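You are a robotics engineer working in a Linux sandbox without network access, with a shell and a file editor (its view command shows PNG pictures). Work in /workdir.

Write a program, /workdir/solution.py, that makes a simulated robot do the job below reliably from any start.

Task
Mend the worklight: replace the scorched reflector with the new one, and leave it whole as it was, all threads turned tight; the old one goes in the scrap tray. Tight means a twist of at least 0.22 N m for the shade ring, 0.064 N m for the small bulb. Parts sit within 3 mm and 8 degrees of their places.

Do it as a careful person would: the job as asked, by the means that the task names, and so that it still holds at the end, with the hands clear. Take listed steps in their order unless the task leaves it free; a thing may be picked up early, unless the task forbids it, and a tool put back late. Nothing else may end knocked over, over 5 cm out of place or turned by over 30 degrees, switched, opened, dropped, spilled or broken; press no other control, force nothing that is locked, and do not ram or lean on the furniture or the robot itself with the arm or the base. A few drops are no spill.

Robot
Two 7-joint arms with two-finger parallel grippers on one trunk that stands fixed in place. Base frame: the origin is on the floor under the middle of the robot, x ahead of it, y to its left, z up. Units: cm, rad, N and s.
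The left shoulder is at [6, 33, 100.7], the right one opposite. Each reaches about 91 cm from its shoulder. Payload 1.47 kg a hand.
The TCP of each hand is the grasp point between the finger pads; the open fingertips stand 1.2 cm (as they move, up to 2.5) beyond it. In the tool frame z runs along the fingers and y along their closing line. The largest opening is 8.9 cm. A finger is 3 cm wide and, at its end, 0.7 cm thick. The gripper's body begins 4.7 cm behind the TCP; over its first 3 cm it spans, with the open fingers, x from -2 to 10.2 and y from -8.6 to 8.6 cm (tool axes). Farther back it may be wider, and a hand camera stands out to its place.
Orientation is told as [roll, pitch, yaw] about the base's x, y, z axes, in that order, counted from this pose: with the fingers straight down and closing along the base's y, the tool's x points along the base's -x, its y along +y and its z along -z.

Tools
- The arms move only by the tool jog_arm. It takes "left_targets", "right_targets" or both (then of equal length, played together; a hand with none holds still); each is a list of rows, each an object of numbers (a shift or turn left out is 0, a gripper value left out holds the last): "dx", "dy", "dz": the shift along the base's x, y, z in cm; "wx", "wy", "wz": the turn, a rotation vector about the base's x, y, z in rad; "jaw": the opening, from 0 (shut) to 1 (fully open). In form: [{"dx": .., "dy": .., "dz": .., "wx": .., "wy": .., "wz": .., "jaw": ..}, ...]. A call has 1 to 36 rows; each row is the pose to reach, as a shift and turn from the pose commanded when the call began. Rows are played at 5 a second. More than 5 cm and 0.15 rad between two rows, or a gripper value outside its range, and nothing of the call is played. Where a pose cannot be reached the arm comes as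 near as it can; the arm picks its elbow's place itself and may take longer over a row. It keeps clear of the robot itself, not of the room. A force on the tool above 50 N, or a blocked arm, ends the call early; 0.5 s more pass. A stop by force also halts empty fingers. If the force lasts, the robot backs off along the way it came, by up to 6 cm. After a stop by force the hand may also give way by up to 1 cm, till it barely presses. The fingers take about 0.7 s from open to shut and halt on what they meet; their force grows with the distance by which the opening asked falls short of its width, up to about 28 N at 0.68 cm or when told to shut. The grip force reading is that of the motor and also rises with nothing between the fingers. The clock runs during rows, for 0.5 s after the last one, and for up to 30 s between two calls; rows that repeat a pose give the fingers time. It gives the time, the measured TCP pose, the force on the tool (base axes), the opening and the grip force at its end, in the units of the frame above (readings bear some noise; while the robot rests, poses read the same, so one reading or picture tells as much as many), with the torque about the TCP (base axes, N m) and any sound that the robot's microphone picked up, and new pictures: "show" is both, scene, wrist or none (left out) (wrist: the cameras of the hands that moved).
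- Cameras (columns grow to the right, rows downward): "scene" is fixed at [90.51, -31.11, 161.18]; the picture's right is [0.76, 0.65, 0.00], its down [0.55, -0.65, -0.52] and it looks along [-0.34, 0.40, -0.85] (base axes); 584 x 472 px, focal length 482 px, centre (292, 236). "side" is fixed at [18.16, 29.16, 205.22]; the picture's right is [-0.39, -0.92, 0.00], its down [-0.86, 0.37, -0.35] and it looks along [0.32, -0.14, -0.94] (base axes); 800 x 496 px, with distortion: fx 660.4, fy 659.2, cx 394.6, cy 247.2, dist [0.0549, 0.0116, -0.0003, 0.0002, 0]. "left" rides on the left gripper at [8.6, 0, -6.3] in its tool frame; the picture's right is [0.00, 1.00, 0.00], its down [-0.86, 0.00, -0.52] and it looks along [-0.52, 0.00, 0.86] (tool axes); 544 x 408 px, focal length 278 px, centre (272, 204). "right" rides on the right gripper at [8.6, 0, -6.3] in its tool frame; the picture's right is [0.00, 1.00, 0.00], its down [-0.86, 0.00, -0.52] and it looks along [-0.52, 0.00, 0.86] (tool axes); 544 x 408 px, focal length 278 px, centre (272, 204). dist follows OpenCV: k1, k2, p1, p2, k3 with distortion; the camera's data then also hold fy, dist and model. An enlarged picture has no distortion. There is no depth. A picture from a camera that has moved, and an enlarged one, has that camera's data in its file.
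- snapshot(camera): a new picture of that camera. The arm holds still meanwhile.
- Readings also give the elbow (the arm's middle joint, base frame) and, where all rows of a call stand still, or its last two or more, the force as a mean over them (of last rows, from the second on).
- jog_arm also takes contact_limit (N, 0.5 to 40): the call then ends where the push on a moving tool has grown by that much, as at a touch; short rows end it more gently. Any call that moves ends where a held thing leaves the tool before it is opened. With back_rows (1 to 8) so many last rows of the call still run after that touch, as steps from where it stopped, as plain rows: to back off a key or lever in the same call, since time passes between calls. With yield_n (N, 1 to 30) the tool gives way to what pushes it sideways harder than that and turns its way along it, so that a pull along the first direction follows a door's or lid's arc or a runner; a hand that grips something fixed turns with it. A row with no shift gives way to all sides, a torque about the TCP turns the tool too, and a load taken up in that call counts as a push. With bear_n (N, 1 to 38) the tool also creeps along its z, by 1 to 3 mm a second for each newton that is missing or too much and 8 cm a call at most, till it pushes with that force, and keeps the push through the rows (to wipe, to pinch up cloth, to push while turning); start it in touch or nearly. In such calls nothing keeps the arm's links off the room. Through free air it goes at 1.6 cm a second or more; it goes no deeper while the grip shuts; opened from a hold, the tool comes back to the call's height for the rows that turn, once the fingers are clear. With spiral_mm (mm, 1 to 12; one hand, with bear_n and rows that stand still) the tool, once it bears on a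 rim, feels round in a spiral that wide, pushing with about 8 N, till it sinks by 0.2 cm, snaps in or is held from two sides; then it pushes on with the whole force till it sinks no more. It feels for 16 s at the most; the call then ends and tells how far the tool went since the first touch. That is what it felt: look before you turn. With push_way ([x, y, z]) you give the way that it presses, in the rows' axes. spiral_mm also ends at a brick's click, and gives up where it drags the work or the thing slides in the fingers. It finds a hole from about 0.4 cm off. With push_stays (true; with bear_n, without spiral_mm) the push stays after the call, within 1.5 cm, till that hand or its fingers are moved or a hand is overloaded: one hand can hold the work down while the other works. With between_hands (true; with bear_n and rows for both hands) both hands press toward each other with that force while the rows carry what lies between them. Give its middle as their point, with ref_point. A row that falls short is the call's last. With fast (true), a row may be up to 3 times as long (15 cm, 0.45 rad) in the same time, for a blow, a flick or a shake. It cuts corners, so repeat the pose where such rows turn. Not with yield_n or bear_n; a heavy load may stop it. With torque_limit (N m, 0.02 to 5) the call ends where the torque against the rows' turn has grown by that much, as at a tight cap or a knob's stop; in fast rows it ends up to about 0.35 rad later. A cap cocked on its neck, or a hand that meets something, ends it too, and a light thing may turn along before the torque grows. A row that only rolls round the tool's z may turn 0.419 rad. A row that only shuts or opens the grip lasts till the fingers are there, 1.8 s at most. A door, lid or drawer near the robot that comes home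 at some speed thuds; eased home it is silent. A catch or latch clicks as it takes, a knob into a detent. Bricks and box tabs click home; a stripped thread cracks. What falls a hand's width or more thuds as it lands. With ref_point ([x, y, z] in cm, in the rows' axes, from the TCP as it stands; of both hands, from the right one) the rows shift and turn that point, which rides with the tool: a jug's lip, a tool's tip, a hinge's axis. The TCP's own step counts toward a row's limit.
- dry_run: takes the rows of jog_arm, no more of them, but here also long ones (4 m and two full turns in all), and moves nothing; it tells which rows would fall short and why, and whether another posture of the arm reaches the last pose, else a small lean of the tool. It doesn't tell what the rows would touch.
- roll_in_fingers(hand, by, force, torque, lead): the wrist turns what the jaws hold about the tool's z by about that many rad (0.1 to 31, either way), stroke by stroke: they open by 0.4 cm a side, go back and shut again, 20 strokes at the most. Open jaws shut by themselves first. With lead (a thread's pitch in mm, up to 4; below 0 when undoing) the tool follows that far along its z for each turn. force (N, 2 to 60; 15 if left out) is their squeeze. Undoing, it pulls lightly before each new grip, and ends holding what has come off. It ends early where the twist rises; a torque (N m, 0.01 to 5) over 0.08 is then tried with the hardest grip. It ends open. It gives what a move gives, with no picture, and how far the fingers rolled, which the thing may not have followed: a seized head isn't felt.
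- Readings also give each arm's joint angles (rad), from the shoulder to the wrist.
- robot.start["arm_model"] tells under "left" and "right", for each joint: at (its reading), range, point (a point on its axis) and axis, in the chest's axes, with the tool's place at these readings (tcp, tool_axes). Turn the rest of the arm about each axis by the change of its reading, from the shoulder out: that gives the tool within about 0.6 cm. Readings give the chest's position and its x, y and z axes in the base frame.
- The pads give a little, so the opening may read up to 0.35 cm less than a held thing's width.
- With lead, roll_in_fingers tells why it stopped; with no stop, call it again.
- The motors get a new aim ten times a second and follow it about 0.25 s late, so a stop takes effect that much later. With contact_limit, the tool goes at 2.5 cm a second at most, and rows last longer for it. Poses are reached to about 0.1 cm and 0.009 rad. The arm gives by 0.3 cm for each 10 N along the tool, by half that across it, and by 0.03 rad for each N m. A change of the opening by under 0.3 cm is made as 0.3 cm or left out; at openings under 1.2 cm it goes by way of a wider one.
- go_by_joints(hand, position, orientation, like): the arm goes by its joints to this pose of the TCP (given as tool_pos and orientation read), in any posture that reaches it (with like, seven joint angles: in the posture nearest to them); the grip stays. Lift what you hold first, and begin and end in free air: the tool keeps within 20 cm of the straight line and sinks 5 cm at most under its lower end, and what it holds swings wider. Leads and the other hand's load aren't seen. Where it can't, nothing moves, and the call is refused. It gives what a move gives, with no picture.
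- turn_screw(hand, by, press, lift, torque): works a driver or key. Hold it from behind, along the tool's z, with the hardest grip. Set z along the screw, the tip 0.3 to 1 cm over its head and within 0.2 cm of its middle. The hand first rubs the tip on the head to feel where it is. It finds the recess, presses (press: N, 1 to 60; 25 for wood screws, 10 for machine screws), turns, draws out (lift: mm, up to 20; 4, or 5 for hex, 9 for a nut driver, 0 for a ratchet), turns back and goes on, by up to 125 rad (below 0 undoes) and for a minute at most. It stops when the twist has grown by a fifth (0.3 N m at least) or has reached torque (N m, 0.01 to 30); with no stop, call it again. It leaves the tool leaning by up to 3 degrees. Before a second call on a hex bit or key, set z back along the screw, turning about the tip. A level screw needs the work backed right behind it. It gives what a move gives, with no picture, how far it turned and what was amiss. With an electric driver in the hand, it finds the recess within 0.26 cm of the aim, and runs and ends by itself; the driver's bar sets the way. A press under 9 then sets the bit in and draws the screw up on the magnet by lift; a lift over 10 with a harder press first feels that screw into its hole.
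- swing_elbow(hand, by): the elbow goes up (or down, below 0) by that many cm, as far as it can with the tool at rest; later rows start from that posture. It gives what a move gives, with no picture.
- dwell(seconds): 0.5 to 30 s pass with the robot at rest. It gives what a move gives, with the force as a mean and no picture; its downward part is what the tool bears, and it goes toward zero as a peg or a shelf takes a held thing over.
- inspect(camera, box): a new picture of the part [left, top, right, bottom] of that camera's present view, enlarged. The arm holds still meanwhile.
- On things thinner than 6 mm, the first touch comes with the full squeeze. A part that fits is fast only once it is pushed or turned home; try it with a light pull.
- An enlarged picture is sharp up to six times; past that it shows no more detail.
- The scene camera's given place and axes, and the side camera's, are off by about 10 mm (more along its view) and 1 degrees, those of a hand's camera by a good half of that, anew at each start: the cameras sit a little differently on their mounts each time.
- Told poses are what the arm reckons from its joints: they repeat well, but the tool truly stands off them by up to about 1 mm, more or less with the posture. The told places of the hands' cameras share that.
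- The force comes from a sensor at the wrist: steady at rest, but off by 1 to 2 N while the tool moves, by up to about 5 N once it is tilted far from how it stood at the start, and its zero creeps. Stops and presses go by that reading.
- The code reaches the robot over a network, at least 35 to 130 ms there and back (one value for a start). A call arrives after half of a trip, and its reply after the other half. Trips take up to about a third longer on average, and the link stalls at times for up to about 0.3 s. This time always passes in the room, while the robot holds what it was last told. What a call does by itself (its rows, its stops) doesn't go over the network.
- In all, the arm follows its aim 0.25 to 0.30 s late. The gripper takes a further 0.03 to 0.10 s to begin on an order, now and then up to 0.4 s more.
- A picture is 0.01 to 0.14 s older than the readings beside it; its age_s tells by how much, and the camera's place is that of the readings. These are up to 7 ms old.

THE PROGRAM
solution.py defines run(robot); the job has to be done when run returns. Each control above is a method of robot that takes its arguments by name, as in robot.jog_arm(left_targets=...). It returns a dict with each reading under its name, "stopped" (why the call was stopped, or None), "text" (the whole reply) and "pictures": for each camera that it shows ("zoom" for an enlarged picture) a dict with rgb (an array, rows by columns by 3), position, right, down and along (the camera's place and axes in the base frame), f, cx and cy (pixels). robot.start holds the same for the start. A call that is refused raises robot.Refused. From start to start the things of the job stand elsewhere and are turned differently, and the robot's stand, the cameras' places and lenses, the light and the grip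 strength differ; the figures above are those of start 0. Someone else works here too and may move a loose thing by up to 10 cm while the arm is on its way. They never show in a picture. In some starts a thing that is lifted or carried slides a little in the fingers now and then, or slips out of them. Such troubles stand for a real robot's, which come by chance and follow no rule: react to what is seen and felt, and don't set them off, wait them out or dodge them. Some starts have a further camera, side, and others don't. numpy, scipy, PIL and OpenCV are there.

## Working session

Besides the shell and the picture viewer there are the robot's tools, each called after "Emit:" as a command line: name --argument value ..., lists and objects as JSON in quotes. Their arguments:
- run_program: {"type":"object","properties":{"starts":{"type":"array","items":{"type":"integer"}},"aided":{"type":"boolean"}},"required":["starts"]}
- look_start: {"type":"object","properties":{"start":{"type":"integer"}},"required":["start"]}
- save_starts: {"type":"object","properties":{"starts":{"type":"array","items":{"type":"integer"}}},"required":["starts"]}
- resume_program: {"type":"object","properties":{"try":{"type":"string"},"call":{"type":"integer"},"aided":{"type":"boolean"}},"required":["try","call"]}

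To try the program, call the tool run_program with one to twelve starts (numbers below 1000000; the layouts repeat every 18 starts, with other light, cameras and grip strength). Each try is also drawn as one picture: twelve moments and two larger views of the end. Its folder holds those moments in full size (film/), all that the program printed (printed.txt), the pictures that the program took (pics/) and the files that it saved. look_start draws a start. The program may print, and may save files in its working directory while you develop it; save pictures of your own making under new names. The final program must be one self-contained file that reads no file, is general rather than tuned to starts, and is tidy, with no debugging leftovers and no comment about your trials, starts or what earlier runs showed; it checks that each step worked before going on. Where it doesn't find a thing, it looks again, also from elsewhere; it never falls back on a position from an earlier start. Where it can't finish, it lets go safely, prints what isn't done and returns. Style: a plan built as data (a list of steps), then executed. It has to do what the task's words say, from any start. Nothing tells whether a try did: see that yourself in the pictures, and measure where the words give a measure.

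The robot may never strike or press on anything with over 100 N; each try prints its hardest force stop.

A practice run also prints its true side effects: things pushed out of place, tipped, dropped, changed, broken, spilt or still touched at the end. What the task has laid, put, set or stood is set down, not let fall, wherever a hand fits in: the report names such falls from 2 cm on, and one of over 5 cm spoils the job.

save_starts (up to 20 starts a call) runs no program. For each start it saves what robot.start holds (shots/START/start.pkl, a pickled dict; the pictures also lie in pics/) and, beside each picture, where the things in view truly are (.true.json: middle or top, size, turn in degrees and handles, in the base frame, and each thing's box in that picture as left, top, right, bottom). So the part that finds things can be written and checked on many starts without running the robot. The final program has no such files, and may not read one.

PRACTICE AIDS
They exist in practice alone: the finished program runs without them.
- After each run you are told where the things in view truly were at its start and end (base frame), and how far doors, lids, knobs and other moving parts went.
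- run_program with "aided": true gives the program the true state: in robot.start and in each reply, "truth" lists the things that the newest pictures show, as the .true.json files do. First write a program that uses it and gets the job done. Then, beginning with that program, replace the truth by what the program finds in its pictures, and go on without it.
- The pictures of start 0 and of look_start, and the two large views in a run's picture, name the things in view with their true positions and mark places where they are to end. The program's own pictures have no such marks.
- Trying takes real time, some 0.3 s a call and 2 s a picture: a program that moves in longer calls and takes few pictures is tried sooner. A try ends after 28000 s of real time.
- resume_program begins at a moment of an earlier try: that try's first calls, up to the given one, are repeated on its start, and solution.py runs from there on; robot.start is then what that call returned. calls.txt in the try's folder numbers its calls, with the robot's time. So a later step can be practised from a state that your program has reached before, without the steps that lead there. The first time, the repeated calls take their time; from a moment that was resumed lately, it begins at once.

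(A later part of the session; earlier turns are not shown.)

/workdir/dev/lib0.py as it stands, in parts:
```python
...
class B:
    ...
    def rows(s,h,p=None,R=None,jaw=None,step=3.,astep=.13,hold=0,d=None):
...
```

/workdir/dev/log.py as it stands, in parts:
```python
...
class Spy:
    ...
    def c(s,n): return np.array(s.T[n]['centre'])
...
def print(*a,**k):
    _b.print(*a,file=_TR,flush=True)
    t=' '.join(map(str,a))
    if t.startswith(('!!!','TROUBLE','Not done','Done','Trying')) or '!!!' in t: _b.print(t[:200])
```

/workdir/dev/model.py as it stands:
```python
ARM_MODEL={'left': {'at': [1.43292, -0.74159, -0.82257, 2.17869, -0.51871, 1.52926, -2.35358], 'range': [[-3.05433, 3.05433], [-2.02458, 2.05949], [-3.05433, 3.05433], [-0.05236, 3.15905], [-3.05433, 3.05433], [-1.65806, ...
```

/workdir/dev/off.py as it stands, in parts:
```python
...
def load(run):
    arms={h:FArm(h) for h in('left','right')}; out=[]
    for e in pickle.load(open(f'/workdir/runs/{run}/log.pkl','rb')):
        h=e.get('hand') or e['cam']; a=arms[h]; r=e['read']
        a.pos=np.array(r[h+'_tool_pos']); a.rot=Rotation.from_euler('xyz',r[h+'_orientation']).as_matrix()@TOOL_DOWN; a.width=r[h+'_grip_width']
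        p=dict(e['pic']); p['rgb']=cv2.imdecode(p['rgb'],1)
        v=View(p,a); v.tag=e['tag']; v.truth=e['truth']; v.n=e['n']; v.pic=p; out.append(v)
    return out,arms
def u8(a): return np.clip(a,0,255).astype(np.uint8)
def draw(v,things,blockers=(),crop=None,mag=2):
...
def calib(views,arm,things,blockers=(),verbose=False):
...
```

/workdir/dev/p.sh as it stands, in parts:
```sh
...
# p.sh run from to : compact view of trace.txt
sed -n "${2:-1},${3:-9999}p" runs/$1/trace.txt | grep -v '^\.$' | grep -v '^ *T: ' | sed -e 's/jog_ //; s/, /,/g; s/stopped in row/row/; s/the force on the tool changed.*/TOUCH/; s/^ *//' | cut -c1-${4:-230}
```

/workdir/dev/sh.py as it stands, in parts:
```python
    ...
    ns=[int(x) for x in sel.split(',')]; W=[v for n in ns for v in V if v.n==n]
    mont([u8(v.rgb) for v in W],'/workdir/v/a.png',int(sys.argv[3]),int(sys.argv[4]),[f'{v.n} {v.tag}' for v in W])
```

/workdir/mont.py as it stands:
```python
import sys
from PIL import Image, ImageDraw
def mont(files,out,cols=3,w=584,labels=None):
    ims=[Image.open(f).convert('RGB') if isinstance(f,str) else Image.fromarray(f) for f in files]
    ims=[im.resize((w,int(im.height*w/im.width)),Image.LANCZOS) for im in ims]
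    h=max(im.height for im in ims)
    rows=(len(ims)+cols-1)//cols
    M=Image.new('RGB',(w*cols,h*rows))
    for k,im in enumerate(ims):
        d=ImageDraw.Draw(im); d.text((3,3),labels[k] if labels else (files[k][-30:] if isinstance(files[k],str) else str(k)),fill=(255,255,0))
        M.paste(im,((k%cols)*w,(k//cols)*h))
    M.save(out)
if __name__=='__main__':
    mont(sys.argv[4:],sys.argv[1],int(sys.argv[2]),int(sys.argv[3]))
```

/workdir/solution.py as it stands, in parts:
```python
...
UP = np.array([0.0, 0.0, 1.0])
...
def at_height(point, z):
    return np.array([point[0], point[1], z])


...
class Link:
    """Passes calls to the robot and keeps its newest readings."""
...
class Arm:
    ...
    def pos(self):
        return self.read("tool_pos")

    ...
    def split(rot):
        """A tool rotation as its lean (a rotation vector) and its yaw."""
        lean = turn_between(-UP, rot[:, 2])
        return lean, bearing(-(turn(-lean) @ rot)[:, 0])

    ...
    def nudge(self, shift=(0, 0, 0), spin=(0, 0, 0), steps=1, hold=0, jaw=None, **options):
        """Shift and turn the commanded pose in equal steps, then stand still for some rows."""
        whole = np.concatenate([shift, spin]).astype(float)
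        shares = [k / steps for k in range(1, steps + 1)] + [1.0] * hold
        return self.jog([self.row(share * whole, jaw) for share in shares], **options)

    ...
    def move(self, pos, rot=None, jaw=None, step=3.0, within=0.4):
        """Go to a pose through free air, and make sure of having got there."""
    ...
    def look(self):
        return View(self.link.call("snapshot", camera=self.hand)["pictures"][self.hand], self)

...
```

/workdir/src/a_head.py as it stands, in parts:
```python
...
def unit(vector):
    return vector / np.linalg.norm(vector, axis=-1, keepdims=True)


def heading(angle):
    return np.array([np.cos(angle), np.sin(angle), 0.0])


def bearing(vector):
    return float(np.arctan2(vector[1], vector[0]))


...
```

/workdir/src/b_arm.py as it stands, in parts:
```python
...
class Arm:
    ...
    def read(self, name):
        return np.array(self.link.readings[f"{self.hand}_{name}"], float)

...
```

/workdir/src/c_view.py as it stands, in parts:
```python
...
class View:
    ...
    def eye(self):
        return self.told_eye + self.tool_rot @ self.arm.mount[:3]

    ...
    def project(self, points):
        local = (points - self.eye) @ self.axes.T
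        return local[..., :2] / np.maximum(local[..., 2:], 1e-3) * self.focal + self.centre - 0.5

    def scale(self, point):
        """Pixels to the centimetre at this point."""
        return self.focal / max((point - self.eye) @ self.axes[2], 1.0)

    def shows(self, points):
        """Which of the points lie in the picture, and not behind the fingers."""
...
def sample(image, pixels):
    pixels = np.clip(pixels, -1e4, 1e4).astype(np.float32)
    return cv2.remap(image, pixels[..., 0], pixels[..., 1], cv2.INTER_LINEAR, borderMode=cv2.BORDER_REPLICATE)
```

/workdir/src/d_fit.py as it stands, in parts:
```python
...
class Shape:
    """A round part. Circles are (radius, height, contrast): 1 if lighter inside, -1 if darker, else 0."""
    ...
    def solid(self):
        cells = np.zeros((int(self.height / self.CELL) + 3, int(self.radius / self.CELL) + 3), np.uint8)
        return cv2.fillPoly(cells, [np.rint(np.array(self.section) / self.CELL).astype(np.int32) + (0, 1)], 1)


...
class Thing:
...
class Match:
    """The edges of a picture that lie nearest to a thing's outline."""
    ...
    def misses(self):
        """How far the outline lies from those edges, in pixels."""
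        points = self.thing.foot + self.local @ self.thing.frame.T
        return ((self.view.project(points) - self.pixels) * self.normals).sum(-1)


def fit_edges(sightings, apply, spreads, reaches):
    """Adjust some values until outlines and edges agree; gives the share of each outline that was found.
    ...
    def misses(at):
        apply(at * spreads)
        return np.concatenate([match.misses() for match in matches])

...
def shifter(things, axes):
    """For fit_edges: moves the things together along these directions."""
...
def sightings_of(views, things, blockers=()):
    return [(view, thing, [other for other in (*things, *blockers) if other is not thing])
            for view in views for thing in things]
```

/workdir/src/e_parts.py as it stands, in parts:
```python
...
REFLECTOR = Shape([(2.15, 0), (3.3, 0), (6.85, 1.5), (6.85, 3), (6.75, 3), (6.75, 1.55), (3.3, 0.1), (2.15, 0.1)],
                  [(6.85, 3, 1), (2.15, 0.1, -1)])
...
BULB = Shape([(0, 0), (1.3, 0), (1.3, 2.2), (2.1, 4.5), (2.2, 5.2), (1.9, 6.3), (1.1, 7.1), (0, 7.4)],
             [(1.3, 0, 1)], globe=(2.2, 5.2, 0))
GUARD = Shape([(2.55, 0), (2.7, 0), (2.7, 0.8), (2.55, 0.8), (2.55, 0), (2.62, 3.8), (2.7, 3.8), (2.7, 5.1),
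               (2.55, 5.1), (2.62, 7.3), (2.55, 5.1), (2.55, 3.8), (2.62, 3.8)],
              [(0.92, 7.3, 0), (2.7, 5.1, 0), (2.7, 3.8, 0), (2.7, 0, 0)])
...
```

```bash
cd /workdir && cat > dev/e17.py <<'E'
def run(robot):
    robot.start.setdefault('arm_model',ARM_MODEL)
    spy=Spy(robot); link=Link(spy); a=Arm(link,'left'); spy.verbose=False
    a.look()
    name=min(('new reflector','shade ring','small bulb','wire guard'),key=lambda n:np.linalg.norm(spy.c(n)-a.pos-[0,0,-1]) if n in spy.T and spy.c(n)[2]>84.5 else 99)
    H={'new reflector':3,'shade ring':1.9,'small bulb':7.4,'wire guard':7.3}[name]
    rot=a.rot
    for d in [(.2,0),(-.25,0),(0,.2),(0,-.3),(.2,.2),(-.15,-.15)]:
        off=a.pos-(spy.c(name)-H/2*UP); L=spy.c('worklight')
        p=at_height(L,83.1)+off+[*d,0]
        a.move(p,rot,within=.06,step=1)
        r=a.nudge([0,0,-3],steps=25,contact_limit=2); z1=a.pos[2]-off[2]; t0=r['clock']; o1=(a.pos-off-L)[:2]
        r=a.nudge(hold=3,bear_n=5,spiral_mm=4)
        ex=[l[:150] for l in r['text'].split('\n') if not l.startswith(('left_','right_','chest','clock'))]
        z2=a.pos[2]-off[2]; F=a.force; o2=(a.pos-off-L)[:2]
        a.move(at_height(a.pos,p[2]),step=.5); a.look()
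        _b.print(name[-5:],o1,round(z1,2),'->',o2,round(z2,2),'F',F,'dt',round(r['clock']-t0),ex,'| lamp',(spy.c('worklight')-L)[:2],'off',a.pos-(spy.c(name)-H/2*UP),'tilt',spy.T[name]['tilt'])
E
cat src/*.py dev/log.py dev/model.py dev/e17.py > solution.py
```

```text
(no output)
```

Emit:
resume_program --try "021_start18" --call 206 --aided true

```text
start 18: the program ran to its end; ended at 447 s after 36 calls; force stops 0; side effects: lamp ring is still touched; picture: runs/026_start18/film.png
truly, at the start (base frame, cm): worklight middle [60.0, 11.2, 77.3], turned -48.0 degrees; new reflector middle [60.3, 31.2, 73.5], turned 154.0 degrees; shade ring middle [60.0, 11.2, 81.5], turned -48.0 degrees; small bulb middle [60.0, 11.2, 84.3], turned -48.0 degrees; wire guard middle [60.0, 11.2, 85.4], turned -48.0 degrees; scorched reflector middle [60.0, 11.2, 81.9], turned -48.0 degrees; scrap tray top [65.6, -11.7, 72.4], turned -102.0 degrees; scrap tray middle [65.6, -11.7, 73.7], turned -102.0 degrees
truly, at the end (base frame, cm): worklight middle [59.8, 11.3, 77.3], turned -47.0 degrees; new reflector middle [59.7, 11.4, 81.9], turned 136.0 degrees; shade ring middle [59.7, 11.3, 84.0], turned 137.0 degrees; small bulb middle [64.0, 46.0, 75.7], turned -15.0 degrees; wire guard middle [74.0, 24.0, 75.6], turned -160.0 degrees; scorched reflector middle [66.5, -11.5, 73.9], turned 7.0 degrees; scrap tray top [65.6, -11.7, 72.4], turned -102.0 degrees; scrap tray middle [65.6, -11.7, 73.7], turned -102.0 degrees; white plug middle [84.7, 25.0, 73.7], turned 85.0 degrees; orange tester screwdriver middle [78.0, 35.1, 72.6], turned -12.0 degrees; white plug middle [82.8, 29.1, 73.3], turned -151.0 degrees; worklight leaflet middle [89.5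, -0.4, 85.3], turned -90.0 degrees; white plug middle [82.2, 32.9, 74.0], turned 161.0 degrees; white plug middle [88.5, 24.2, 73.7], turned -82.0 degrees; steel colander middle [87.5, 30.6, 76.3], turned -117.0 degrees; white plug middle [89.3, 28.7, 73.3], turned 150.0 degrees
 ring [ 0.23 -0.02] 82.53 -> [-0.05  0.02] 81.4 F [-1.41  0.7   3.61] dt 5 ["left joints allow a turn about the tool's z of: [3.665, -3.665]", 'the left tool went since the first touch: [-0.28, 0.07, -1.0]', 'stopped in row 4 (left hand): it sank and bears again, or is held from two sides; the commanded pose is now the measured one'] | lamp [-0.1  0. ] off [0.02 0.06 2.43] tilt 0
 ring [-0.15  0.03] 82.39 -> [-0.02  0.06] 81.33 F [0.7  0.76 2.76] dt 4 ["left joints allow a turn about the tool's z of: [3.665, -3.665]", 'the left tool went since the first touch: [0.13, 0.05, -1.06]', 'stopped in row 4 (left hand): it sank and bears again, or is held from two sides; the commanded pose is now the measured one'] | lamp [-0.1  0. ] off [0.03 0.11 2.4 ] tilt 0
 ring [-0.05  0.11] 82.22 -> [-0.02  0.05] 81.39 F [-0.28 -0.63  4.44] dt 18 ["left joints allow a turn about the tool's z of: [3.665, -3.665]", 'the left tool went since the first touch: [-0.03, 0.02, 0.01]'] | lamp [0.  0.1] off [-0.04  0.12  2.29] tilt 1
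 ring [ 0.09 -0.22] 82.61 -> [ 0.06 -0.01] 81.48 F [-0.38  1.56  3.26] dt 4 ["left joints allow a turn about the tool's z of: [3.665, -3.665]", 'the left tool went since the first touch: [-0.02, 0.18, -1.13]', 'stopped in row 4 (left hand): it sank and bears again, or is held from two sides; the commanded pose is now the measured one'] | lamp [0. 0.] off [0.   0.09 2.41] tilt 1
 ring [0.13 0.14] 82.49 -> [0.01 0.06] 81.48 F [-1.92 -1.02  3.32] dt 4 ["left joints allow a turn about the tool's z of: [3.665, -3.665]", 'the left tool went since the first touch: [-0.16, -0.06, -0.98]', 'stopped in row 4 (left hand): it sank and bears again, or is held from two sides; the commanded pose is now the measured one'] | lamp [0. 0.] off [0.   0.05 2.35] tilt 5
 ring [-0.03 -0.11] 82.59 -> [-0.03  0.03] 81.38 F [0.31 1.45 2.9 ] dt 4 ["left joints allow a turn about the tool's z of: [3.665, -3.665]", 'the left tool went since the first touch: [-0.03, 0.18, -1.14]', 'stopped in row 4 (left hand): it sank and bears again, or is held from two sides; the commanded pose is now the measured one'] | lamp [0. 0.] off [0.02 0.06 2.42] tilt 1
```

Emit:
resume_program --try "021_start18" --call 245 --aided true

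```text
start 18: the program ran to its end; ended at 559 s after 37 calls; force stops 0; side effects: lamp globe is still touched; picture: runs/027_start18/film.png
truly, at the start (base frame, cm): worklight middle [60.0, 11.2, 77.3], turned -48.0 degrees; new reflector middle [60.3, 31.2, 73.5], turned 154.0 degrees; shade ring middle [60.0, 11.2, 81.5], turned -48.0 degrees; small bulb middle [60.0, 11.2, 84.3], turned -48.0 degrees; wire guard middle [60.0, 11.2, 85.4], turned -48.0 degrees; scorched reflector middle [60.0, 11.2, 81.9], turned -48.0 degrees; scrap tray top [65.6, -11.7, 72.4], turned -102.0 degrees; scrap tray middle [65.6, -11.7, 73.7], turned -102.0 degrees
truly, at the end (base frame, cm): worklight middle [60.2, 11.5, 77.3], turned -50.0 degrees; new reflector middle [60.3, 11.5, 81.9], turned 134.0 degrees; shade ring middle [60.2, 11.5, 81.5], turned 121.0 degrees; small bulb middle [60.2, 11.5, 86.8], turned -52.0 degrees; wire guard middle [74.0, 24.0, 75.6], turned -160.0 degrees; scorched reflector middle [66.5, -11.5, 73.9], turned 7.0 degrees; scrap tray top [65.6, -11.7, 72.4], turned -102.0 degrees; scrap tray middle [65.6, -11.7, 73.7], turned -102.0 degrees; white plug middle [84.7, 25.0, 73.7], turned 85.0 degrees; orange tester screwdriver middle [78.0, 35.1, 72.6], turned -12.0 degrees; worklight leaflet middle [89.5, -0.4, 85.3], turned -90.0 degrees; white plug middle [82.8, 29.1, 73.3], turned -151.0 degrees; white plug middle [82.2, 32.9, 74.0], turned 161.0 degrees; white plug middle [88.5, 24.2, 73.7], turned -82.0 degrees; steel colander middle [87.5, 30.6, 76.3], turned -117.0 degrees; white plug middle [89.3, 28.7, 73.3], turned 150.0 degrees
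 bulb [0.14 0.03] 82.09 -> [-0.01  0.05] 81.53 F [-2.75  0.81  3.  ] dt 2 ["left joints allow a turn about the tool's z of: [3.665, -3.665]", 'the left tool went since the first touch: [-0.12, 0.04, -0.57]', 'stopped in row 4 (left hand): it sank and bears again, or is held from two sides; the commanded pose is now the measured one'] | lamp [0. 0.] off [0.05 0.09 5.49] tilt 1
 bulb [-0.19 -0.01] 81.86 -> [-0.02 -0.21] 81.56 F [ 0.36 -1.3   4.8 ] dt 18 ["left joints allow a turn about the tool's z of: [3.491, -3.665]", 'the left tool went since the first touch: [-0.02, -0.17, 0.04]'] | lamp [0.3 0.4] off [0.04 0.07 5.49] tilt 2
 bulb [0.04 0.05] 81.53 -> [ 0.01 -0.07] 81.53 F [-0.15 -1.32  4.47] dt 5 ["left joints allow a turn about the tool's z of: [3.665, -3.665]", 'the left tool went since the first touch: [-0.06, -0.11, 0.0]', 'stopped in row 4 (left hand): it sank and bears again, or is held from two sides; the commanded pose is now the measured one'] | lamp [ 0.  -0.1] off [-0.02  0.1   5.49] tilt 2
 bulb [ 0.   -0.24] 82.28 -> [0.05 0.  ] 81.55 F [-0.61  1.87  3.55] dt 4 ["left joints allow a turn about the tool's z of: [3.665, -3.665]", 'the left tool went since the first touch: [0.04, 0.22, -0.69]', 'stopped in row 4 (left hand): it sank and bears again, or is held from two sides; the commanded pose is now the measured one'] | lamp [0. 0.] off [0.04 0.07 5.57] tilt 1
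 bulb [0.21 0.23] 82.29 -> [-0.01  0.  ] 81.51 F [-2.55 -1.01  3.68] dt 3 ["left joints allow a turn about the tool's z of: [3.665, -3.665]", 'the left tool went since the first touch: [-0.23, -0.12, -0.72]', 'stopped in row 4 (left hand): it sank and bears again, or is held from two sides; the commanded pose is now the measured one'] | lamp [0. 0.] off [-0.01  0.06  5.53] tilt 1
 bulb [-0.08 -0.04] 82.11 -> [ 0.06 -0.01] 81.58 F [0.22 1.15 3.59] dt 3 ["left joints allow a turn about the tool's z of: [3.491, -3.665]", 'the left tool went since the first touch: [0.09, 0.06, -0.57]', 'stopped in row 4 (left hand): it sank and bears again, or is held from two sides; the commanded pose is now the measured one'] | lamp [0. 0.] off [0.01 0.03 5.52] tilt 1
```

Emit:
resume_program --try "021_start18" --call 177 --aided true

```text
start 18: the program ran to its end; ended at 443 s after 39 calls; force stops 0; side effects: lamp reflector is still touched; picture: runs/028_start18/film.png
truly, at the start (base frame, cm): worklight middle [60.0, 11.2, 77.3], turned -48.0 degrees; new reflector middle [60.3, 31.2, 73.5], turned 154.0 degrees; shade ring middle [60.0, 11.2, 81.5], turned -48.0 degrees; small bulb middle [60.0, 11.2, 84.3], turned -48.0 degrees; wire guard middle [60.0, 11.2, 85.4], turned -48.0 degrees; scorched reflector middle [60.0, 11.2, 81.9], turned -48.0 degrees; scrap tray top [65.6, -11.7, 72.4], turned -102.0 degrees; scrap tray middle [65.6, -11.7, 73.7], turned -102.0 degrees
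truly, at the end (base frame, cm): worklight middle [59.9, 11.3, 77.3], turned -47.0 degrees; new reflector middle [60.0, 11.3, 84.7], turned 136.0 degrees; shade ring middle [60.0, 55.1, 72.9], turned -149.0 degrees; small bulb middle [64.0, 46.0, 75.7], turned -15.0 degrees; wire guard middle [74.0, 24.0, 75.6], turned -160.0 degrees; scorched reflector middle [66.5, -11.5, 73.9], turned 7.0 degrees; scrap tray top [65.6, -11.7, 72.4], turned -102.0 degrees; orange tester screwdriver middle [78.0, 35.1, 72.6], turned -12.0 degrees; white plug middle [84.7, 25.0, 73.7], turned 85.0 degrees; white plug middle [82.8, 29.1, 73.3], turned -151.0 degrees; white plug middle [82.2, 32.9, 74.0], turned 161.0 degrees; white plug middle [88.5, 24.2, 73.7], turned -82.0 degrees; steel colander middle [87.5, 30.6, 76.3], turned -117.0 degrees; white plug middle [89.3, 28.7, 73.3], turned 150.0 degrees; white plug middle [86.5, 35.7, 73.4], turned 137.0 degrees; worklight leaflet middle [89.5, -0.4, 85.3], turned -90.0 degrees
ector [ 0.19 -0.05] 82.34 -> [0.1  0.01] 80.26 F [-1.56  0.19  1.3 ] dt 4 ["left joints allow a turn about the tool's z of: [3.491, -3.665]", 'the left tool went since the first touch: [-0.04, 0.03, -1.94]', 'stopped in row 4 (left hand): it sank and bears again, or is held from two sides; the commanded pose is now the measured one'] | lamp [0. 0.] off [2.46 6.22 3.86] tilt 1
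ector [-0.2  -0.05] 81.91 -> [-0.08  0.31] 80.13 F [0.55 0.1  4.  ] dt 18 ["left joints allow a turn about the tool's z of: [3.491, -3.665]", 'the left tool went since the first touch: [0.1, 0.34, -0.27]'] | lamp [-0.1  0. ] off [2.32 6.31 3.6 ] tilt 3
ector [0.01 0.16] 82.83 -> [0.2  0.11] 80.53 F [ 0.08 -0.7   1.57] dt 4 ["left joints allow a turn about the tool's z of: [3.491, -3.665]", 'the left tool went since the first touch: [0.11, -0.01, -2.03]', 'stopped in row 4 (left hand): it sank and bears again, or is held from two sides; the commanded pose is now the measured one'] | lamp [0. 0.] off [2.29 6.29 3.77] tilt 1
ector [ 0.03 -0.34] 82.66 -> [ 0.29 -0.19] 80.38 F [0.48 0.63 1.51] dt 4 ["left joints allow a turn about the tool's z of: [3.491, -3.665]", 'the left tool went since the first touch: [0.22, 0.1, -2.21]', 'stopped in row 4 (left hand): it sank and bears again, or is held from two sides; the commanded pose is now the measured one'] | lamp [0. 0.] off [2.55 6.15 3.73] tilt 1
ector [0.18 0.17] 82.52 -> [-0.25  0.43] 80.3 F [-0.65 -0.71  3.6 ] dt 20 ["left joints allow a turn about the tool's z of: [3.491, -3.665]", 'the left tool went since the first touch: [-0.39, 0.31, -0.21]'] | lamp [0.  0.1] off [2.15 6.35 3.77] tilt 1
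ector [-0.13 -0.17] 82.67 -> [0.18 0.01] 80.36 F [ 0.08 -0.29  2.31] dt 6 ["left joints allow a turn about the tool's z of: [3.491, -3.665]", 'the left tool went since the first touch: [0.27, 0.17, -2.31]', 'stopped in row 4 (left hand): it sank and bears again, or is held from two sides; the commanded pose is now the measured one'] | lamp [0. 0.] off [2.25 6.31 3.64] tilt 2
```

```bash
cd /workdir && for r in 021_start18 022_start20 022_start23; do echo == $r; grep -n -A16 'PUT small bulb' runs/$r/trace.txt | grep -v ' T: ' | tail -9 | cut -c1-330 | sed -e 's/jog_ //; s/, /,/g;s/stopped in row/row/; s/the force on the tool changed.*/TOUCH/'; done
```

```text
== 021_start18
== 022_start20
234-   #254 l t516 [61.77,7.12,90.25] [0.002,-0.004,2.702] F [0.2,0.1,-0.3] T 0.03 w 4.32 j7 0.024  
235-   #255 l t517 [61.89,7.02,88.2] [-0.007,0.0,2.711] F [0.3,-0.1,0.0] T 0.03 w 4.32 j7 0.042 {'contact_limit': 3} 
236-   #256 l t520 [61.82,7.01,86.96] [-0.009,0.0,2.711] F [-1.3,-1.2,-0.3] T 0.03 w 4.32 j7 0.044 {'contact_limit': 2} ['row 13 (left hand): TOUCH
237-DOWN [-0.01 -0.09 -0.7 ]
239-   #259 roll l t583 [61.81,6.98,86.2] [0.0,-0.007,0.799] F [0.3,-0.09,0.15] T 0.03 w 6.36 j7 -1.721 {'by': 30,'force': 15,'lead': 3.6,'torque': 0.05} ['fingers rolled: 14.818','strokes: 7','stopped: the twist at the wrist rose to the torque asked for']
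241-   #262 l t584 [61.81,6.98,86.2] [0.0,-0.007,0.799] F [0.29,-0.1,0.15] T 0.02 w 6.36 j7 -1.721  
242-   #263 l t588 [61.78,7.01,86.02] [0.002,0.0,2.711] F [0.3,-0.2,0.2] T 0.02 w 6.36 j7 0.047  
243-   #264 l t590 [61.77,7.01,86.05] [0.002,0.0,2.712] F [0.34,-0.1,0.26] T 0.02 w 4.45 j7 0.049  
244-   #265 l t591 [61.77,7.01,86.05] [0.002,0.002,2.712] F [-2.12,1.12,4.85] T 0.02 w 4.45 j7 0.049 {'bear_n': 5} 
== 022_start23
237-   #257 l t546 [72.01,12.46,87.45] [0.002,0.002,2.84] F [-0.4,-0.6,-0.6] T 0.0 w 4.24 j7 0.005 {'contact_limit': 2} ['row 10 (left hand): TOUCH
238-DOWN [ 0.02  0.02 -0.17]
240-   #260 roll l t617 [72.12,12.54,86.59] [0.014,-0.009,1.142] F [-0.7,-1.54,0.1] T 0.0 w 6.23 j7 -1.602 {'by': 30,'force': 15,'lead': 3.6,'torque': 0.05} ['fingers rolled: 17.785','strokes: 8','stopped: the twist at the wrist rose to the torque asked for']
242-   #263 l t618 [72.12,12.54,86.59] [0.014,-0.009,1.142] F [-0.68,-1.54,0.1] T 0.0 w 6.23 j7 -1.602  
243-   #264 l t622 [71.98,12.41,86.02] [0.0,0.002,2.838] F [-0.4,-1.9,0.0] T 0.0 w 6.23 j7 0.003  
244-   #265 l t624 [71.99,12.46,86.05] [-0.002,0.0,2.838] F [-1.37,-0.22,0.62] T -0.03 w 4.45 j7 0.002  
245-   #266 l t626 [71.99,12.46,86.05] [-0.002,0.002,2.838] F [-4.38,1.52,4.19] T -0.03 w 4.45 j7 0.002 {'bear_n': 5} 
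246-   #267 l t627 [71.99,12.49,86.06] [-0.002,0.004,2.726] F [-4.96,1.72,4.63] T 0.11 w 4.45 j7 -0.103 {'bear_n': 5} 
247-   #268 l t629 [72.0,12.5,86.05] [-0.002,0.007,2.613] F [-3.49,1.15,5.44] T 0.24 w 4.45 j7 -0.209 {'bear_n': 5} grep: runs/021_start18/trace.txt: No such file or directory
```

```bash
cd /workdir && cat >> dev/off.py <<'E'
SH={'worklight':'STAND','scorched reflector':'REFLECTOR','new reflector':'REFLECTOR','shade ring':'RING','small bulb':'BULB','wire guard':'GUARD'}
HH={'worklight':10.6,'scorched reflector':3,'new reflector':3,'shade ring':1.9,'small bulb':7.4,'wire guard':7.3}
def tthing(T,n): return Thing(n,globals()[SH[n]],np.array(T[n]['centre'])-UP*HH[n]/2)
def loadcal(run):
    V,arms=load(run); T={}
    for v in V: T={**T,**v.truth}; v.T=T
    for h,a in arms.items():
        W=[v for v in V if v.arm is a and v.tag.startswith('cal') and v.focal<280]
        if not W: continue
        r,g=tthing(W[-1].T,'scorched reflector'),tthing(W[-1].T,'wire guard'); z=r.foot[:2].copy()
        r.foot[2]=80.4; g.foot[2]=81.7
        r.shape=Shape(REFLECTOR.section,REFLECTOR.circles[:1]); g.shape=Shape(GUARD.section,GUARD.circles[:1])
        calib(W,a,[r,g]); a.off=r.foot[:2]-z
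    return V,arms
E
cat > dev/t7.py <<'E'
exec(open('/workdir/dev/off.py').read())
import matplotlib; matplotlib.use('Agg'); import matplotlib.pyplot as plt
data=[loadcal(r) for r in('021_start18','022_start20','022_start23')]
for V,arms in data: print([(a.mount,a.off) for a in arms.values()])
pickle.dump([{h:a.mount for h,a in arms.items()} for V,arms in data],open('/workdir/v/mounts.pkl','wb'))
print(data[0][0][40].truth)
E
python dev/t7.py
```

```text
Traceback (most recent call last):
  File "/workdir/dev/t7.py", line 2, in <module>
    import matplotlib; matplotlib.use('Agg'); import matplotlib.pyplot as plt
    ^^^^^^^^^^^^^^^^^
ModuleNotFoundError: No module named 'matplotlib'
```

```bash
cd /workdir && sed -i '/matplotlib/d' dev/t7.py && time python dev/t7.py
```

```text
[(array([-0.136,  0.454, -0.514,  0.001,  0.   , -0.   ]), array([-0.004,  0.03 ])), (array([-0.517,  0.182,  0.849,  0.008, -0.001, -0.001]), array([0.019, 0.058]))]
[(array([ 0.618, -0.087, -0.169, -0.007,  0.002,  0.001]), array([0.002, 0.013])), (array([-0.091,  0.122, -1.123,  0.   ,  0.005,  0.   ]), array([-0.092,  0.02 ]))]
[(array([ 0.524,  0.12 , -0.629,  0.   , -0.006, -0.   ]), array([0.091, 0.098])), (array([-0.034,  0.427, -0.568, -0.005, -0.005,  0.002]), array([0.015, 0.113]))]
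{'worklight': {'name': 'worklight', 'centre': [60.0, 11.2, 77.3], 'size': [12.0, 12.0, 10.6], 'yaw': -48.0, 'tilt': 0, 'foot_top_z': [72.0, 82.6]}, 'new reflector': {'name': 'new reflector', 'centre': [60.3, 31.2, 73.5], 'size': [13.7, 13.7, 3.0], 'yaw': 154.0, 'tilt': 0, 'foot_top_z': [72.0, 75.0]}, 'shade ring': {'name': 'shade ring', 'centre': [60.0, 11.2, 81.5], 'size': [5.8, 5.8, 1.9], 'yaw': -48.0, 'tilt': 0, 'foot_top_z': [80.6, 82.5]}, 'small bulb': {'name': 'small bulb', 'centre': [64.0, 46.0, 75.7], 'size': [4.5, 4.3, 7.4], 'yaw': -15.0, 'tilt': 0, 'foot_top_z': [72.0, 79.3]}, 'wire guard': {'name': 'wire guard', 'centre': [74.0, 24.0, 75.6], 'size': [5.5, 5.4, 7.2], 'yaw': -160.0, 'tilt': 0, 'foot_top_z': [72.0, 79.2]}, 'scorched reflector': {'name': 'scorched reflector', 'centre': [60.0, 11.2, 81.9], 'size': [13.7, 13.7, 3.0], 'yaw': -48.0, 'tilt': 0, 'foot_top_z': [80.4, 83.4]}, 'three-way socket block': {'name': 'three-way socket block', 'centre': [78.6, 47.4, 73.0], 'size': [3.7, 9.0, 2.1], 'yaw': -171.0, 'tilt': 0, 'foot_top_z': [72.0, 74.1]}, 'plug cover': {'name': 'plug cover', 'centre': [78.3, 57.0, 73.1], 'size': [2.8, 3.7, 0.7], 'yaw': 48.0, 'tilt': 0, 'foot_top_z': [72.7, 73.5]}, 'lead plug': {'name': 'lead plug', 'centre': [78.3, 57.0, 72.4], 'size': [2.8, 0.7, 3.7], 'yaw': 48.0, 'tilt': 90, 'foot_top_z': [72.0, 72.7]}, 'orange tester screwdriver': {'name': 'orange tester screwdriver', 'centre': [78.0, 35.1, 72.6], 'size': [1.4, 1.3, 12.8], 'yaw': -12.0, 'tilt': 90, 'foot_top_z': [71.7, 73.5]}, 'white plug': {'name': 'white plug', 'centre': [83.7, 57.0, 76.1], 'size': [2.9, 1.5, 5.4], 'yaw': 172.0, 'tilt': 90, 'foot_top_z': [75.4, 76.9]}, 'extension cord': {'name': 'extension cord', 'centre': [58.2, 63.2, 67.3], 'corners': [[76.3, 58.8, 72.7], [49.3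, 67.0, 56.2], [49.3, 61.3, 56.7], [77.9, 51.8, 72.7]], 'top_z': 72.7}}
real	0m7.453s
user	0m6.293s
sys	0m1.304s
```

```bash
cd /workdir && cat > dev/t8.py <<'E'
exec(open('/workdir/dev/off.py').read())
data=[loadcal(r) for r in('021_start18','022_start20','022_start23')]
name,tags,r0,r1,z0,z1=sys.argv[1],sys.argv[2].split(','),*map(float,sys.argv[3:7])
rs=np.arange(r0,r1,.02); zs=np.arange(z0,z1,.02); ang=np.linspace(0,2*np.pi,48,endpoint=False)
acc=np.zeros((3,len(zs),len(rs))); cnt=0
for V,arms in data:
  for v in V:
    if v.focal<280 or not v.tag.endswith(name) or v.tag.split(':')[0] not in tags: continue
    t=tthing(v.T,name)
    if 'table' in tags and t.foot[2]>72.5: continue
    if v.T[name]['tilt']>1: continue
    if abs(t.foot[2]-72)<.2: t.foot[2]=72
    f0=t.foot.copy()
    bl=[tthing(v.T,'worklight')] if name in('shade ring',) else []
    sup=fit_edges(sightings_of([v],[t],bl),shifter([t],np.eye(3)),[.1,.1,.03],[.25,.15,.1])
    print(v.n,v.tag,t.foot-f0,np.array(sup))
    tones=cv2.GaussianBlur(v.tones,(0,0),1.).mean(-1); gx,gy=(cv2.Sobel(tones,cv2.CV_32F,*o)/8*v.scale(t.foot)*.03 for o in((1,0),(0,1)))
    G=np.dstack([gx,gy]); b=bearing(v.eye-t.foot)
    for a in ang:
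        P=t.foot+zs[:,None,None]*UP+rs[None,:,None]*heading(a+b); px=v.project(P)
        tg=v.project(P+.01*heading(a+b+np.pi/2))-px; n=unit(tg)[...,::-1]*(1,-1); n*=np.sign(((v.project(P+.01*heading(a+b))-px)*n).sum(-1,keepdims=True))
        g=(sample(G,px)*n).sum(-1)*v.shows(P); g=np.tanh(-g/.08)
        acc[0]+=g; acc[1 if np.cos(a)>0 else 2]+=2*g
    cnt+=len(ang)
acc/=cnt; ims=[]
for A in acc:
    im=np.dstack([np.clip(A,0,1),np.abs(A)*0,np.clip(-A,0,1)]); im[...,1]=np.abs(A)**3; im=u8(im[::-1]*400); m=max(1,int(600/len(zs))); im=cv2.resize(im,None,fx=m,fy=m,interpolation=cv2.INTER_NEAREST)
    for z in np.arange(np.ceil(z0*2)/2,z1,.5): y=int((len(zs)-1-(z-z0)/.02)*m); cv2.putText(im,f'-{z:.1f}',(0,y+3),0,.35,(255,255,255))
    for r in np.arange(np.ceil(r0*2)/2,r1,.5): x=int((r-r0)/.02*m); cv2.putText(im,f'|{r:.1f}',(x,10),0,.35,(255,255,255))
    ims.append(im)
    B=np.abs(A); pk=np.argwhere((B==ndimage.maximum_filter(B,9))&(B>.17)); pk=sorted(pk,key=lambda p:-B[tuple(p)])[:10]
    print([(round(float(rs[j]),2),round(float(zs[i]),2),round(float(A[i,j]),2)) for i,j in pk])
cv2.imwrite('/workdir/v/a.png',np.hstack(ims)[...,::-1])
E
python dev/t8.py 'shade ring' hover,left,table 1.6 3.3 -0.4 2.4; python dev/t8.py 'shade ring' held,above 1.6 3.3 -0.4 2.4
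```

```text
131 left:shade ring [-0.051  0.062  0.   ] [0.479]
192 hover:shade ring [-0.018  0.044 -0.   ] [0.488]
127 left:shade ring [ 0.111  0.059 -0.004] [0.469]
192 hover:shade ring [ 0.076  0.085 -0.004] [0.456]
129 left:shade ring [ 0.12   0.018 -0.004] [0.502]
195 hover:shade ring [ 0.098  0.017 -0.003] [0.353]
[(2.02, 1.98, -0.83), (2.48, 1.34, -0.45), (2.3, 1.94, 0.44), (2.36, 1.74, 0.44), (2.96, 0.18, -0.35), (3.14, 0.64, -0.34), (2.7, 1.12, -0.31), (2.92, 0.9, -0.27), (1.74, 0.48, 0.26), (2.82, 1.16, 0.25)]
[(2.32, 1.62, 0.8), (2.02, 2.0, -0.71), (2.32, 1.96, 0.63), (2.82, 1.12, 0.62), (2.42, 1.16, -0.59), (2.96, 0.2, -0.58), (2.48, 2.0, 0.43), (2.76, -0.4, -0.32), (1.78, 0.58, 0.32), (1.68, 0.38, 0.32)]
[(2.02, 1.96, -0.97), (2.56, 1.28, -0.44), (2.94, 0.86, -0.34), (3.16, 0.62, -0.32), (2.28, 2.0, 0.26), (1.78, 0.42, 0.21), (2.2, 0.92, -0.19), (2.1, 1.04, -0.19), (3.24, -0.16, -0.18), (3.04, -0.4, -0.18)]
117 held:shade ring [0.117 0.073 0.006] [0.445]
121 above:shade ring [-0.032  0.024  0.002] [0.491]
201 held:shade ring [-0.084 -0.027  0.005] [0.45]
208 above:shade ring [0.    0.028 0.003] [0.487]
118 above:shade ring [ 0.076  0.035 -0.002] [0.497]
202 held:shade ring [-0.003  0.034  0.002] [0.506]
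209 above:shade ring [0.001 0.009 0.002] [0.447]
115 held:shade ring [0.111 0.047 0.003] [0.52]
120 above:shade ring [0.014 0.034 0.   ] [0.482]
205 held:shade ring [-0.075  0.048  0.005] [0.464]
212 above:shade ring [ 0.081 -0.024 -0.003] [0.536]
[(2.0, 1.98, -0.52), (1.92, 0.24, 0.39), (1.6, 0.54, 0.35), (2.94, 0.06, -0.33), (2.96, 1.3, -0.3), (2.22, -0.08, 0.29), (2.46, 1.64, -0.29), (3.1, 0.4, -0.27), (1.6, 0.78, 0.25), (2.32, 1.96, 0.24)]
[(2.34, 1.72, 0.74), (2.94, 0.04, -0.73), (2.3, 1.92, 0.56), (2.56, 2.02, 0.45), (1.72, 0.96, 0.41), (2.52, 0.7, -0.39), (2.98, 1.36, -0.35), (2.38, 2.32, 0.25), (2.02, 2.04, -0.24), (2.32, 0.94, 0.2)]
[(2.04, 1.94, -0.84), (2.02, 0.12, 0.72), (2.52, 1.6, -0.48), (3.0, 1.22, -0.29), (3.28, 1.0, -0.24)]
```

```bash
cd /workdir && cat > dev/t9.py <<'E'
exec(open('/workdir/dev/off.py').read())
# t9.py name  run:n,run:n  gamma cols width
name=sys.argv[1]; D={}; ims=[]; lab=[]
for s in sys.argv[2].split(','):
    r,n=s.split(':'); r={'18':'021_start18','20':'022_start20','23':'022_start23'}[r]
    if r not in D: D[r]=loadcal(r)
    v=[v for v in D[r][0] if v.n==int(n)][0]; t=tthing(v.T,name)
    if name=='wire guard': t.foot[2]+=.05
    if abs(t.foot[2]-72)<.2: t.foot[2]=72
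    f0=t.foot.copy(); bl=[tthing(v.T,'small bulb')] if name=='wire guard' else []
    sup=fit_edges(sightings_of([v],[t],bl),shifter([t],np.eye(3)),[.1,.1,.05],[.25,.15,.1]); print(s,v.tag,t.foot-f0,np.array(sup))
    v.rgb=255*(v.rgb/255)**float(sys.argv[3]); ims.append(draw(v,[t],bl,crop=1.15,mag=2)); lab.append(s+' '+v.tag)
mont(ims,'/workdir/v/a.png',int(sys.argv[4]),int(sys.argv[5]),lab)
E
python - <<'E'
import re
s=open('/workdir/src/e_parts.py').read()
s=re.sub(r"RING = Shape\(.*?\)\]\)\nBULB", """RING = Shape([(2.02, 0), (2.9, 0), (2.9, 1.1), (2.45, 1.1), (2.45, 1.7), (2.3, 1.93), (2.02, 1.93)],
             [(2.9, 0.05, -1), (2.85, 1.1, 0), (2.3, 1.93, 1), (2.02, 1.95, -1), (2.02, 0.1, 1)])
BULB""", s, flags=re.S)
open('/workdir/src/e_parts.py','w').write(s)
E
python dev/t9.py 'shade ring' 18:192,18:201,20:209,23:195,23:205,18:227 0.6 3 530
```

```text
18:192 hover:shade ring [-0.024  0.04  -0.01 ] [0.895]
18:201 held:shade ring [-0.078 -0.011  0.012] [0.804]
20:209 above:shade ring [0.    0.013 0.011] [0.875]
23:195 hover:shade ring [ 0.108  0.052 -0.011] [0.559]
23:205 held:shade ring [0.045 0.074 0.004] [0.59]
18:227 left:shade ring [ 0.055  0.042 -0.003] [0.565]
```

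View /workdir/v/a.png

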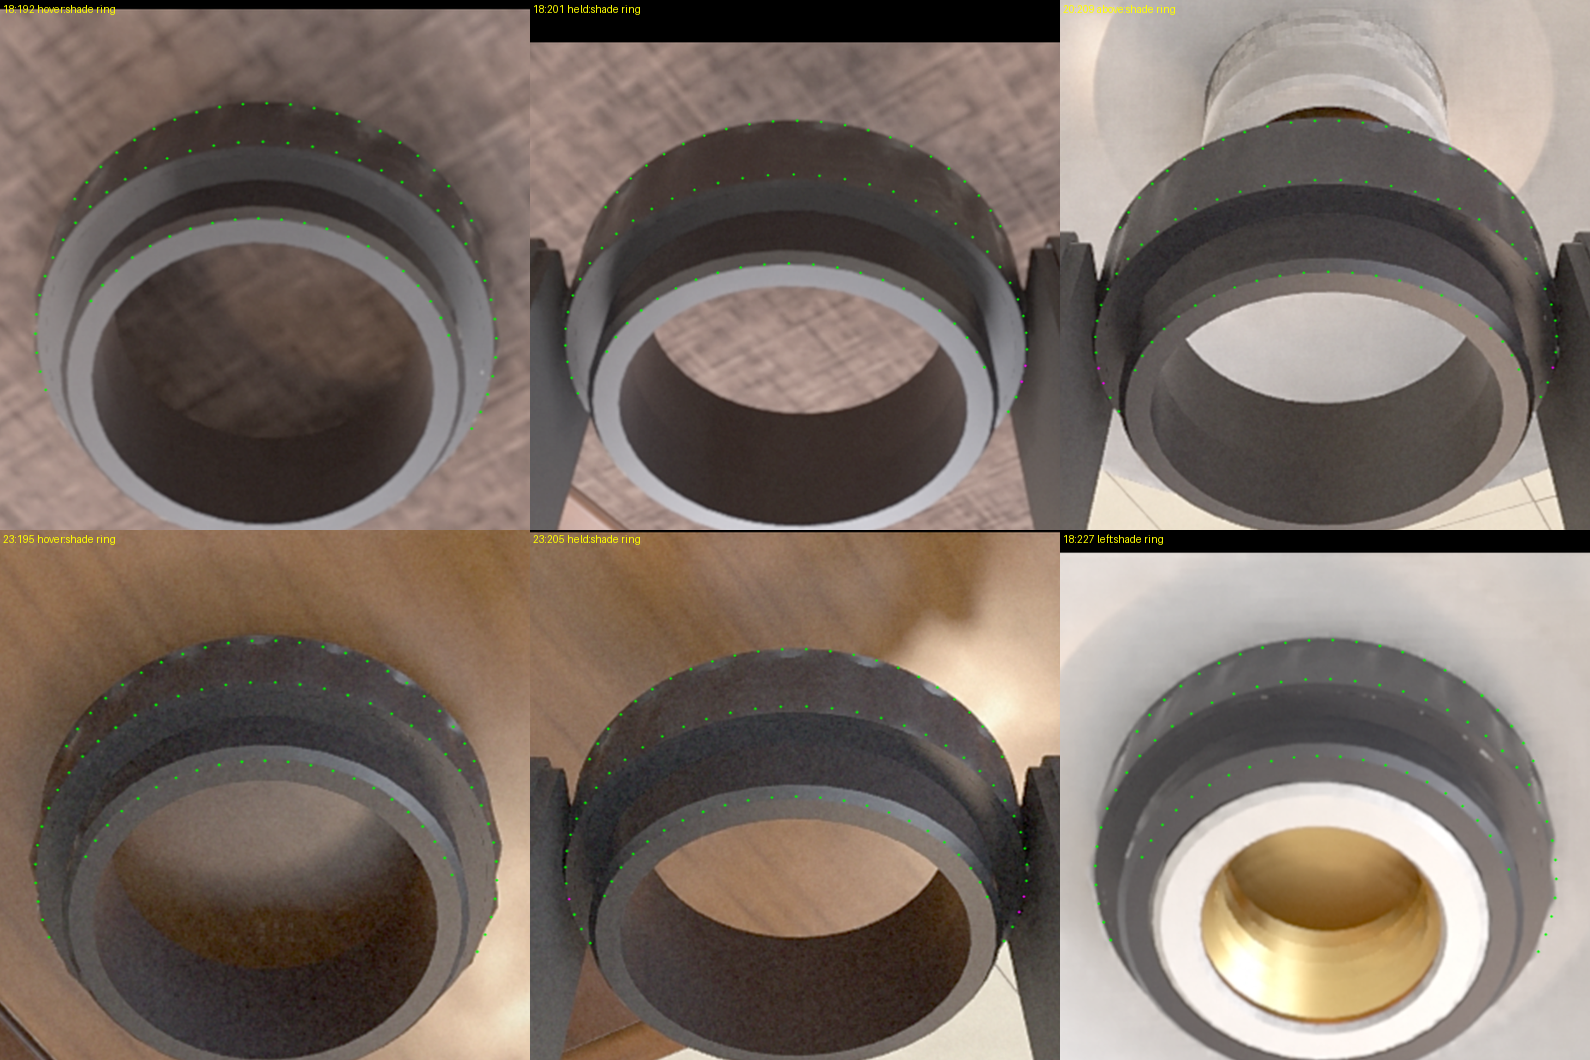

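```bash
cd /workdir && sed -i 's|np.zeros((int(self.height / self.CELL) + 3, int(self.radius / self.CELL) + 3), np.uint8)|np.zeros((int(self.height / self.CELL) + 4, int(self.radius / self.CELL) + 4), np.uint8)|' src/d_fit.py && cat > dev/t10.py <<'E'
exec(open('/workdir/dev/off.py').read())
# refine circles: t10.py name tags "circles"
data=[loadcal(r) for r in('021_start18','022_start20','022_start23')]
name,tags=sys.argv[1],sys.argv[2].split(','); S=globals()[SH[name]]
circ=[list(c) for c in (eval(sys.argv[3]) if len(sys.argv)>3 else S.circles)]; globe=list(S.globe) if S.globe else None
items=[]
for V,arms in data:
  for v in V:
    tg,_,nm=v.tag.partition(':')
    if v.focal<280 or (nm!=name and name!='worklight') or (tg not in tags and v.tag not in tags): continue
    if v.T[name]['tilt']>1: continue
    t=tthing(v.T,name); t.foot[2]=np.mean(v.T[name]['foot_top_z'])/2+v.T[name]['centre'][2]/2-S.height/2; sz=.06
    if abs(t.foot[2]-72)<.15: t.foot[2]=72; sz=.04
    bl=[tthing(v.T,n) for n in('small bulb','wire guard','shade ring','new reflector') if n!=name and n in v.T and (n!='wire guard')]
    items.append((v,t,t.foot.copy(),sz,bl))
for it in range(5):
    sh=Shape(S.section,[tuple(c) for c in circ],tuple(globe) if globe else None); rows=[[] for _ in range(len(circ)+bool(globe))]; dz=[]; ss=[]
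    for v,t,f0,sz,bl in items:
        t.shape=sh; t.foot=f0.copy()
        ss+=fit_edges(sightings_of([v],[t],bl),shifter([t],np.eye(3)),[.15,.15,sz/4],[.25,.15,.1]); dz.append(t.foot-f0)
        for k in range(len(rows)):
            g=k==len(circ); one=Thing('',Shape(S.section,[] if g else [tuple(circ[k])],tuple(globe) if g else None),t.foot)
            m=Match(v,one,.07,bl)
            if len(m.local)<4: continue
            P=t.foot+m.local; c=np.array([0,0,globe[1]]) if g else m.local*[0,0,1]; e=m.misses()/m.scale
            jr=((v.project(P+.01*unit(m.local-c))-v.project(P))*m.normals).sum(-1)/.01/m.scale; jz=((v.project(P+.01*UP)-v.project(P))*m.normals).sum(-1)/.01/m.scale
            rows[k].append(np.c_[jr,jz,e,m.strength])
    out=[]
    for k,R in enumerate(rows):
        if not R: out.append('none'); continue
        R=np.vstack(R); w=R[:,3]/(1+(R[:,2]/.04)**2); d=-np.linalg.solve(R[:,:2].T@(w[:,None]*R[:,:2])+np.eye(2)*w.sum()*.01,R[:,:2].T@(w*R[:,2]))
        c=globe if k==len(circ) else circ[k]; c[0]+=float(d[0]); c[1]+=float(d[1])
        out.append(f'({c[0]:.2f},{c[1]:.2f},{c[2]}) n{len(R)//len(items)} sup{np.mean(R[:,3]*(abs(R[:,2])<.04)):.2f}')
print(len(items),'views; shift mean',np.mean(dz,0),'sd',np.std(dz,0),'support',np.array(ss).round(2)); print('\n'.join(out))
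E
python dev/t10.py 'shade ring' hover,left,held,above "[(2.88,.05,-1),(2.82,1.1,0),(2.43,1.1,0),(2.43,1.78,0),(2.32,1.92,0),(2.02,1.93,0),(2.02,.05,1)]"
python dev/t10.py 'worklight' 'lamp,hover:shade ring,left:shade ring,hover:scorched reflector,left:new reflector' "[(1.87,10.6,0),(1.95,10.5,0),(1.35,10.6,-1),(1.42,10.6,0),(1.35,8.7,0)]"
python dev/t10.py 'new reflector' 'hover,held,above,left' "[(6.85,3,0),(6.7,3,0),(2.15,.1,0),(3.4,.15,0),(6.85,2.0,0)]"
```

```text
23 views; shift mean [0.027 0.031 0.002] sd [0.078 0.047 0.007] support [0.74 0.79 0.9  0.86 0.87 0.9  0.9  0.78 0.78 0.75 0.89 0.87 0.87 0.91 0.78 0.8  0.87 0.86 0.79 0.78 0.86 0.94 0.81]
(2.95,0.05,-1) n28 sup0.86
(2.83,1.11,0) n41 sup0.82
(2.41,1.10,0) n18 sup0.68
(2.43,1.82,0) n58 sup0.85
(2.33,1.93,0) n57 sup0.85
(2.02,1.92,0) n54 sup0.93
(2.01,0.12,1) n23 sup0.49
30 views; shift mean [ 0.071 -0.018 -0.   ] sd [0.075 0.061 0.001] support [0.89 0.   0.88 0.82 0.84 0.   0.82 0.9  0.87 0.3  0.93 0.   0.9  0.85 0.85 0.   0.8  0.94 0.89 0.6  0.92 0.   0.79 0.85 0.86 0.   0.77 0.91 0.86 0.4 ]
(1.90,10.68,0) n37 sup0.64
(1.99,10.55,0) n38 sup0.83
(1.43,10.57,-1) n32 sup0.89
(1.42,10.57,0) n32 sup0.93
(1.34,8.63,0) n12 sup0.77
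12 views; shift mean [ 0.001 -0.057  0.002] sd [0.042 0.051 0.003] support [0.6  0.51 0.51 0.52 0.6  0.41 0.4  0.45 0.62 0.52 0.53 0.55]
(6.84,3.01,0) n67 sup0.81
(6.77,3.07,0) n68 sup0.43
(2.06,0.18,0) n54 sup0.81
(3.40,0.14,0) n70 sup0.04
(6.87,1.93,0) n58 sup0.23
```

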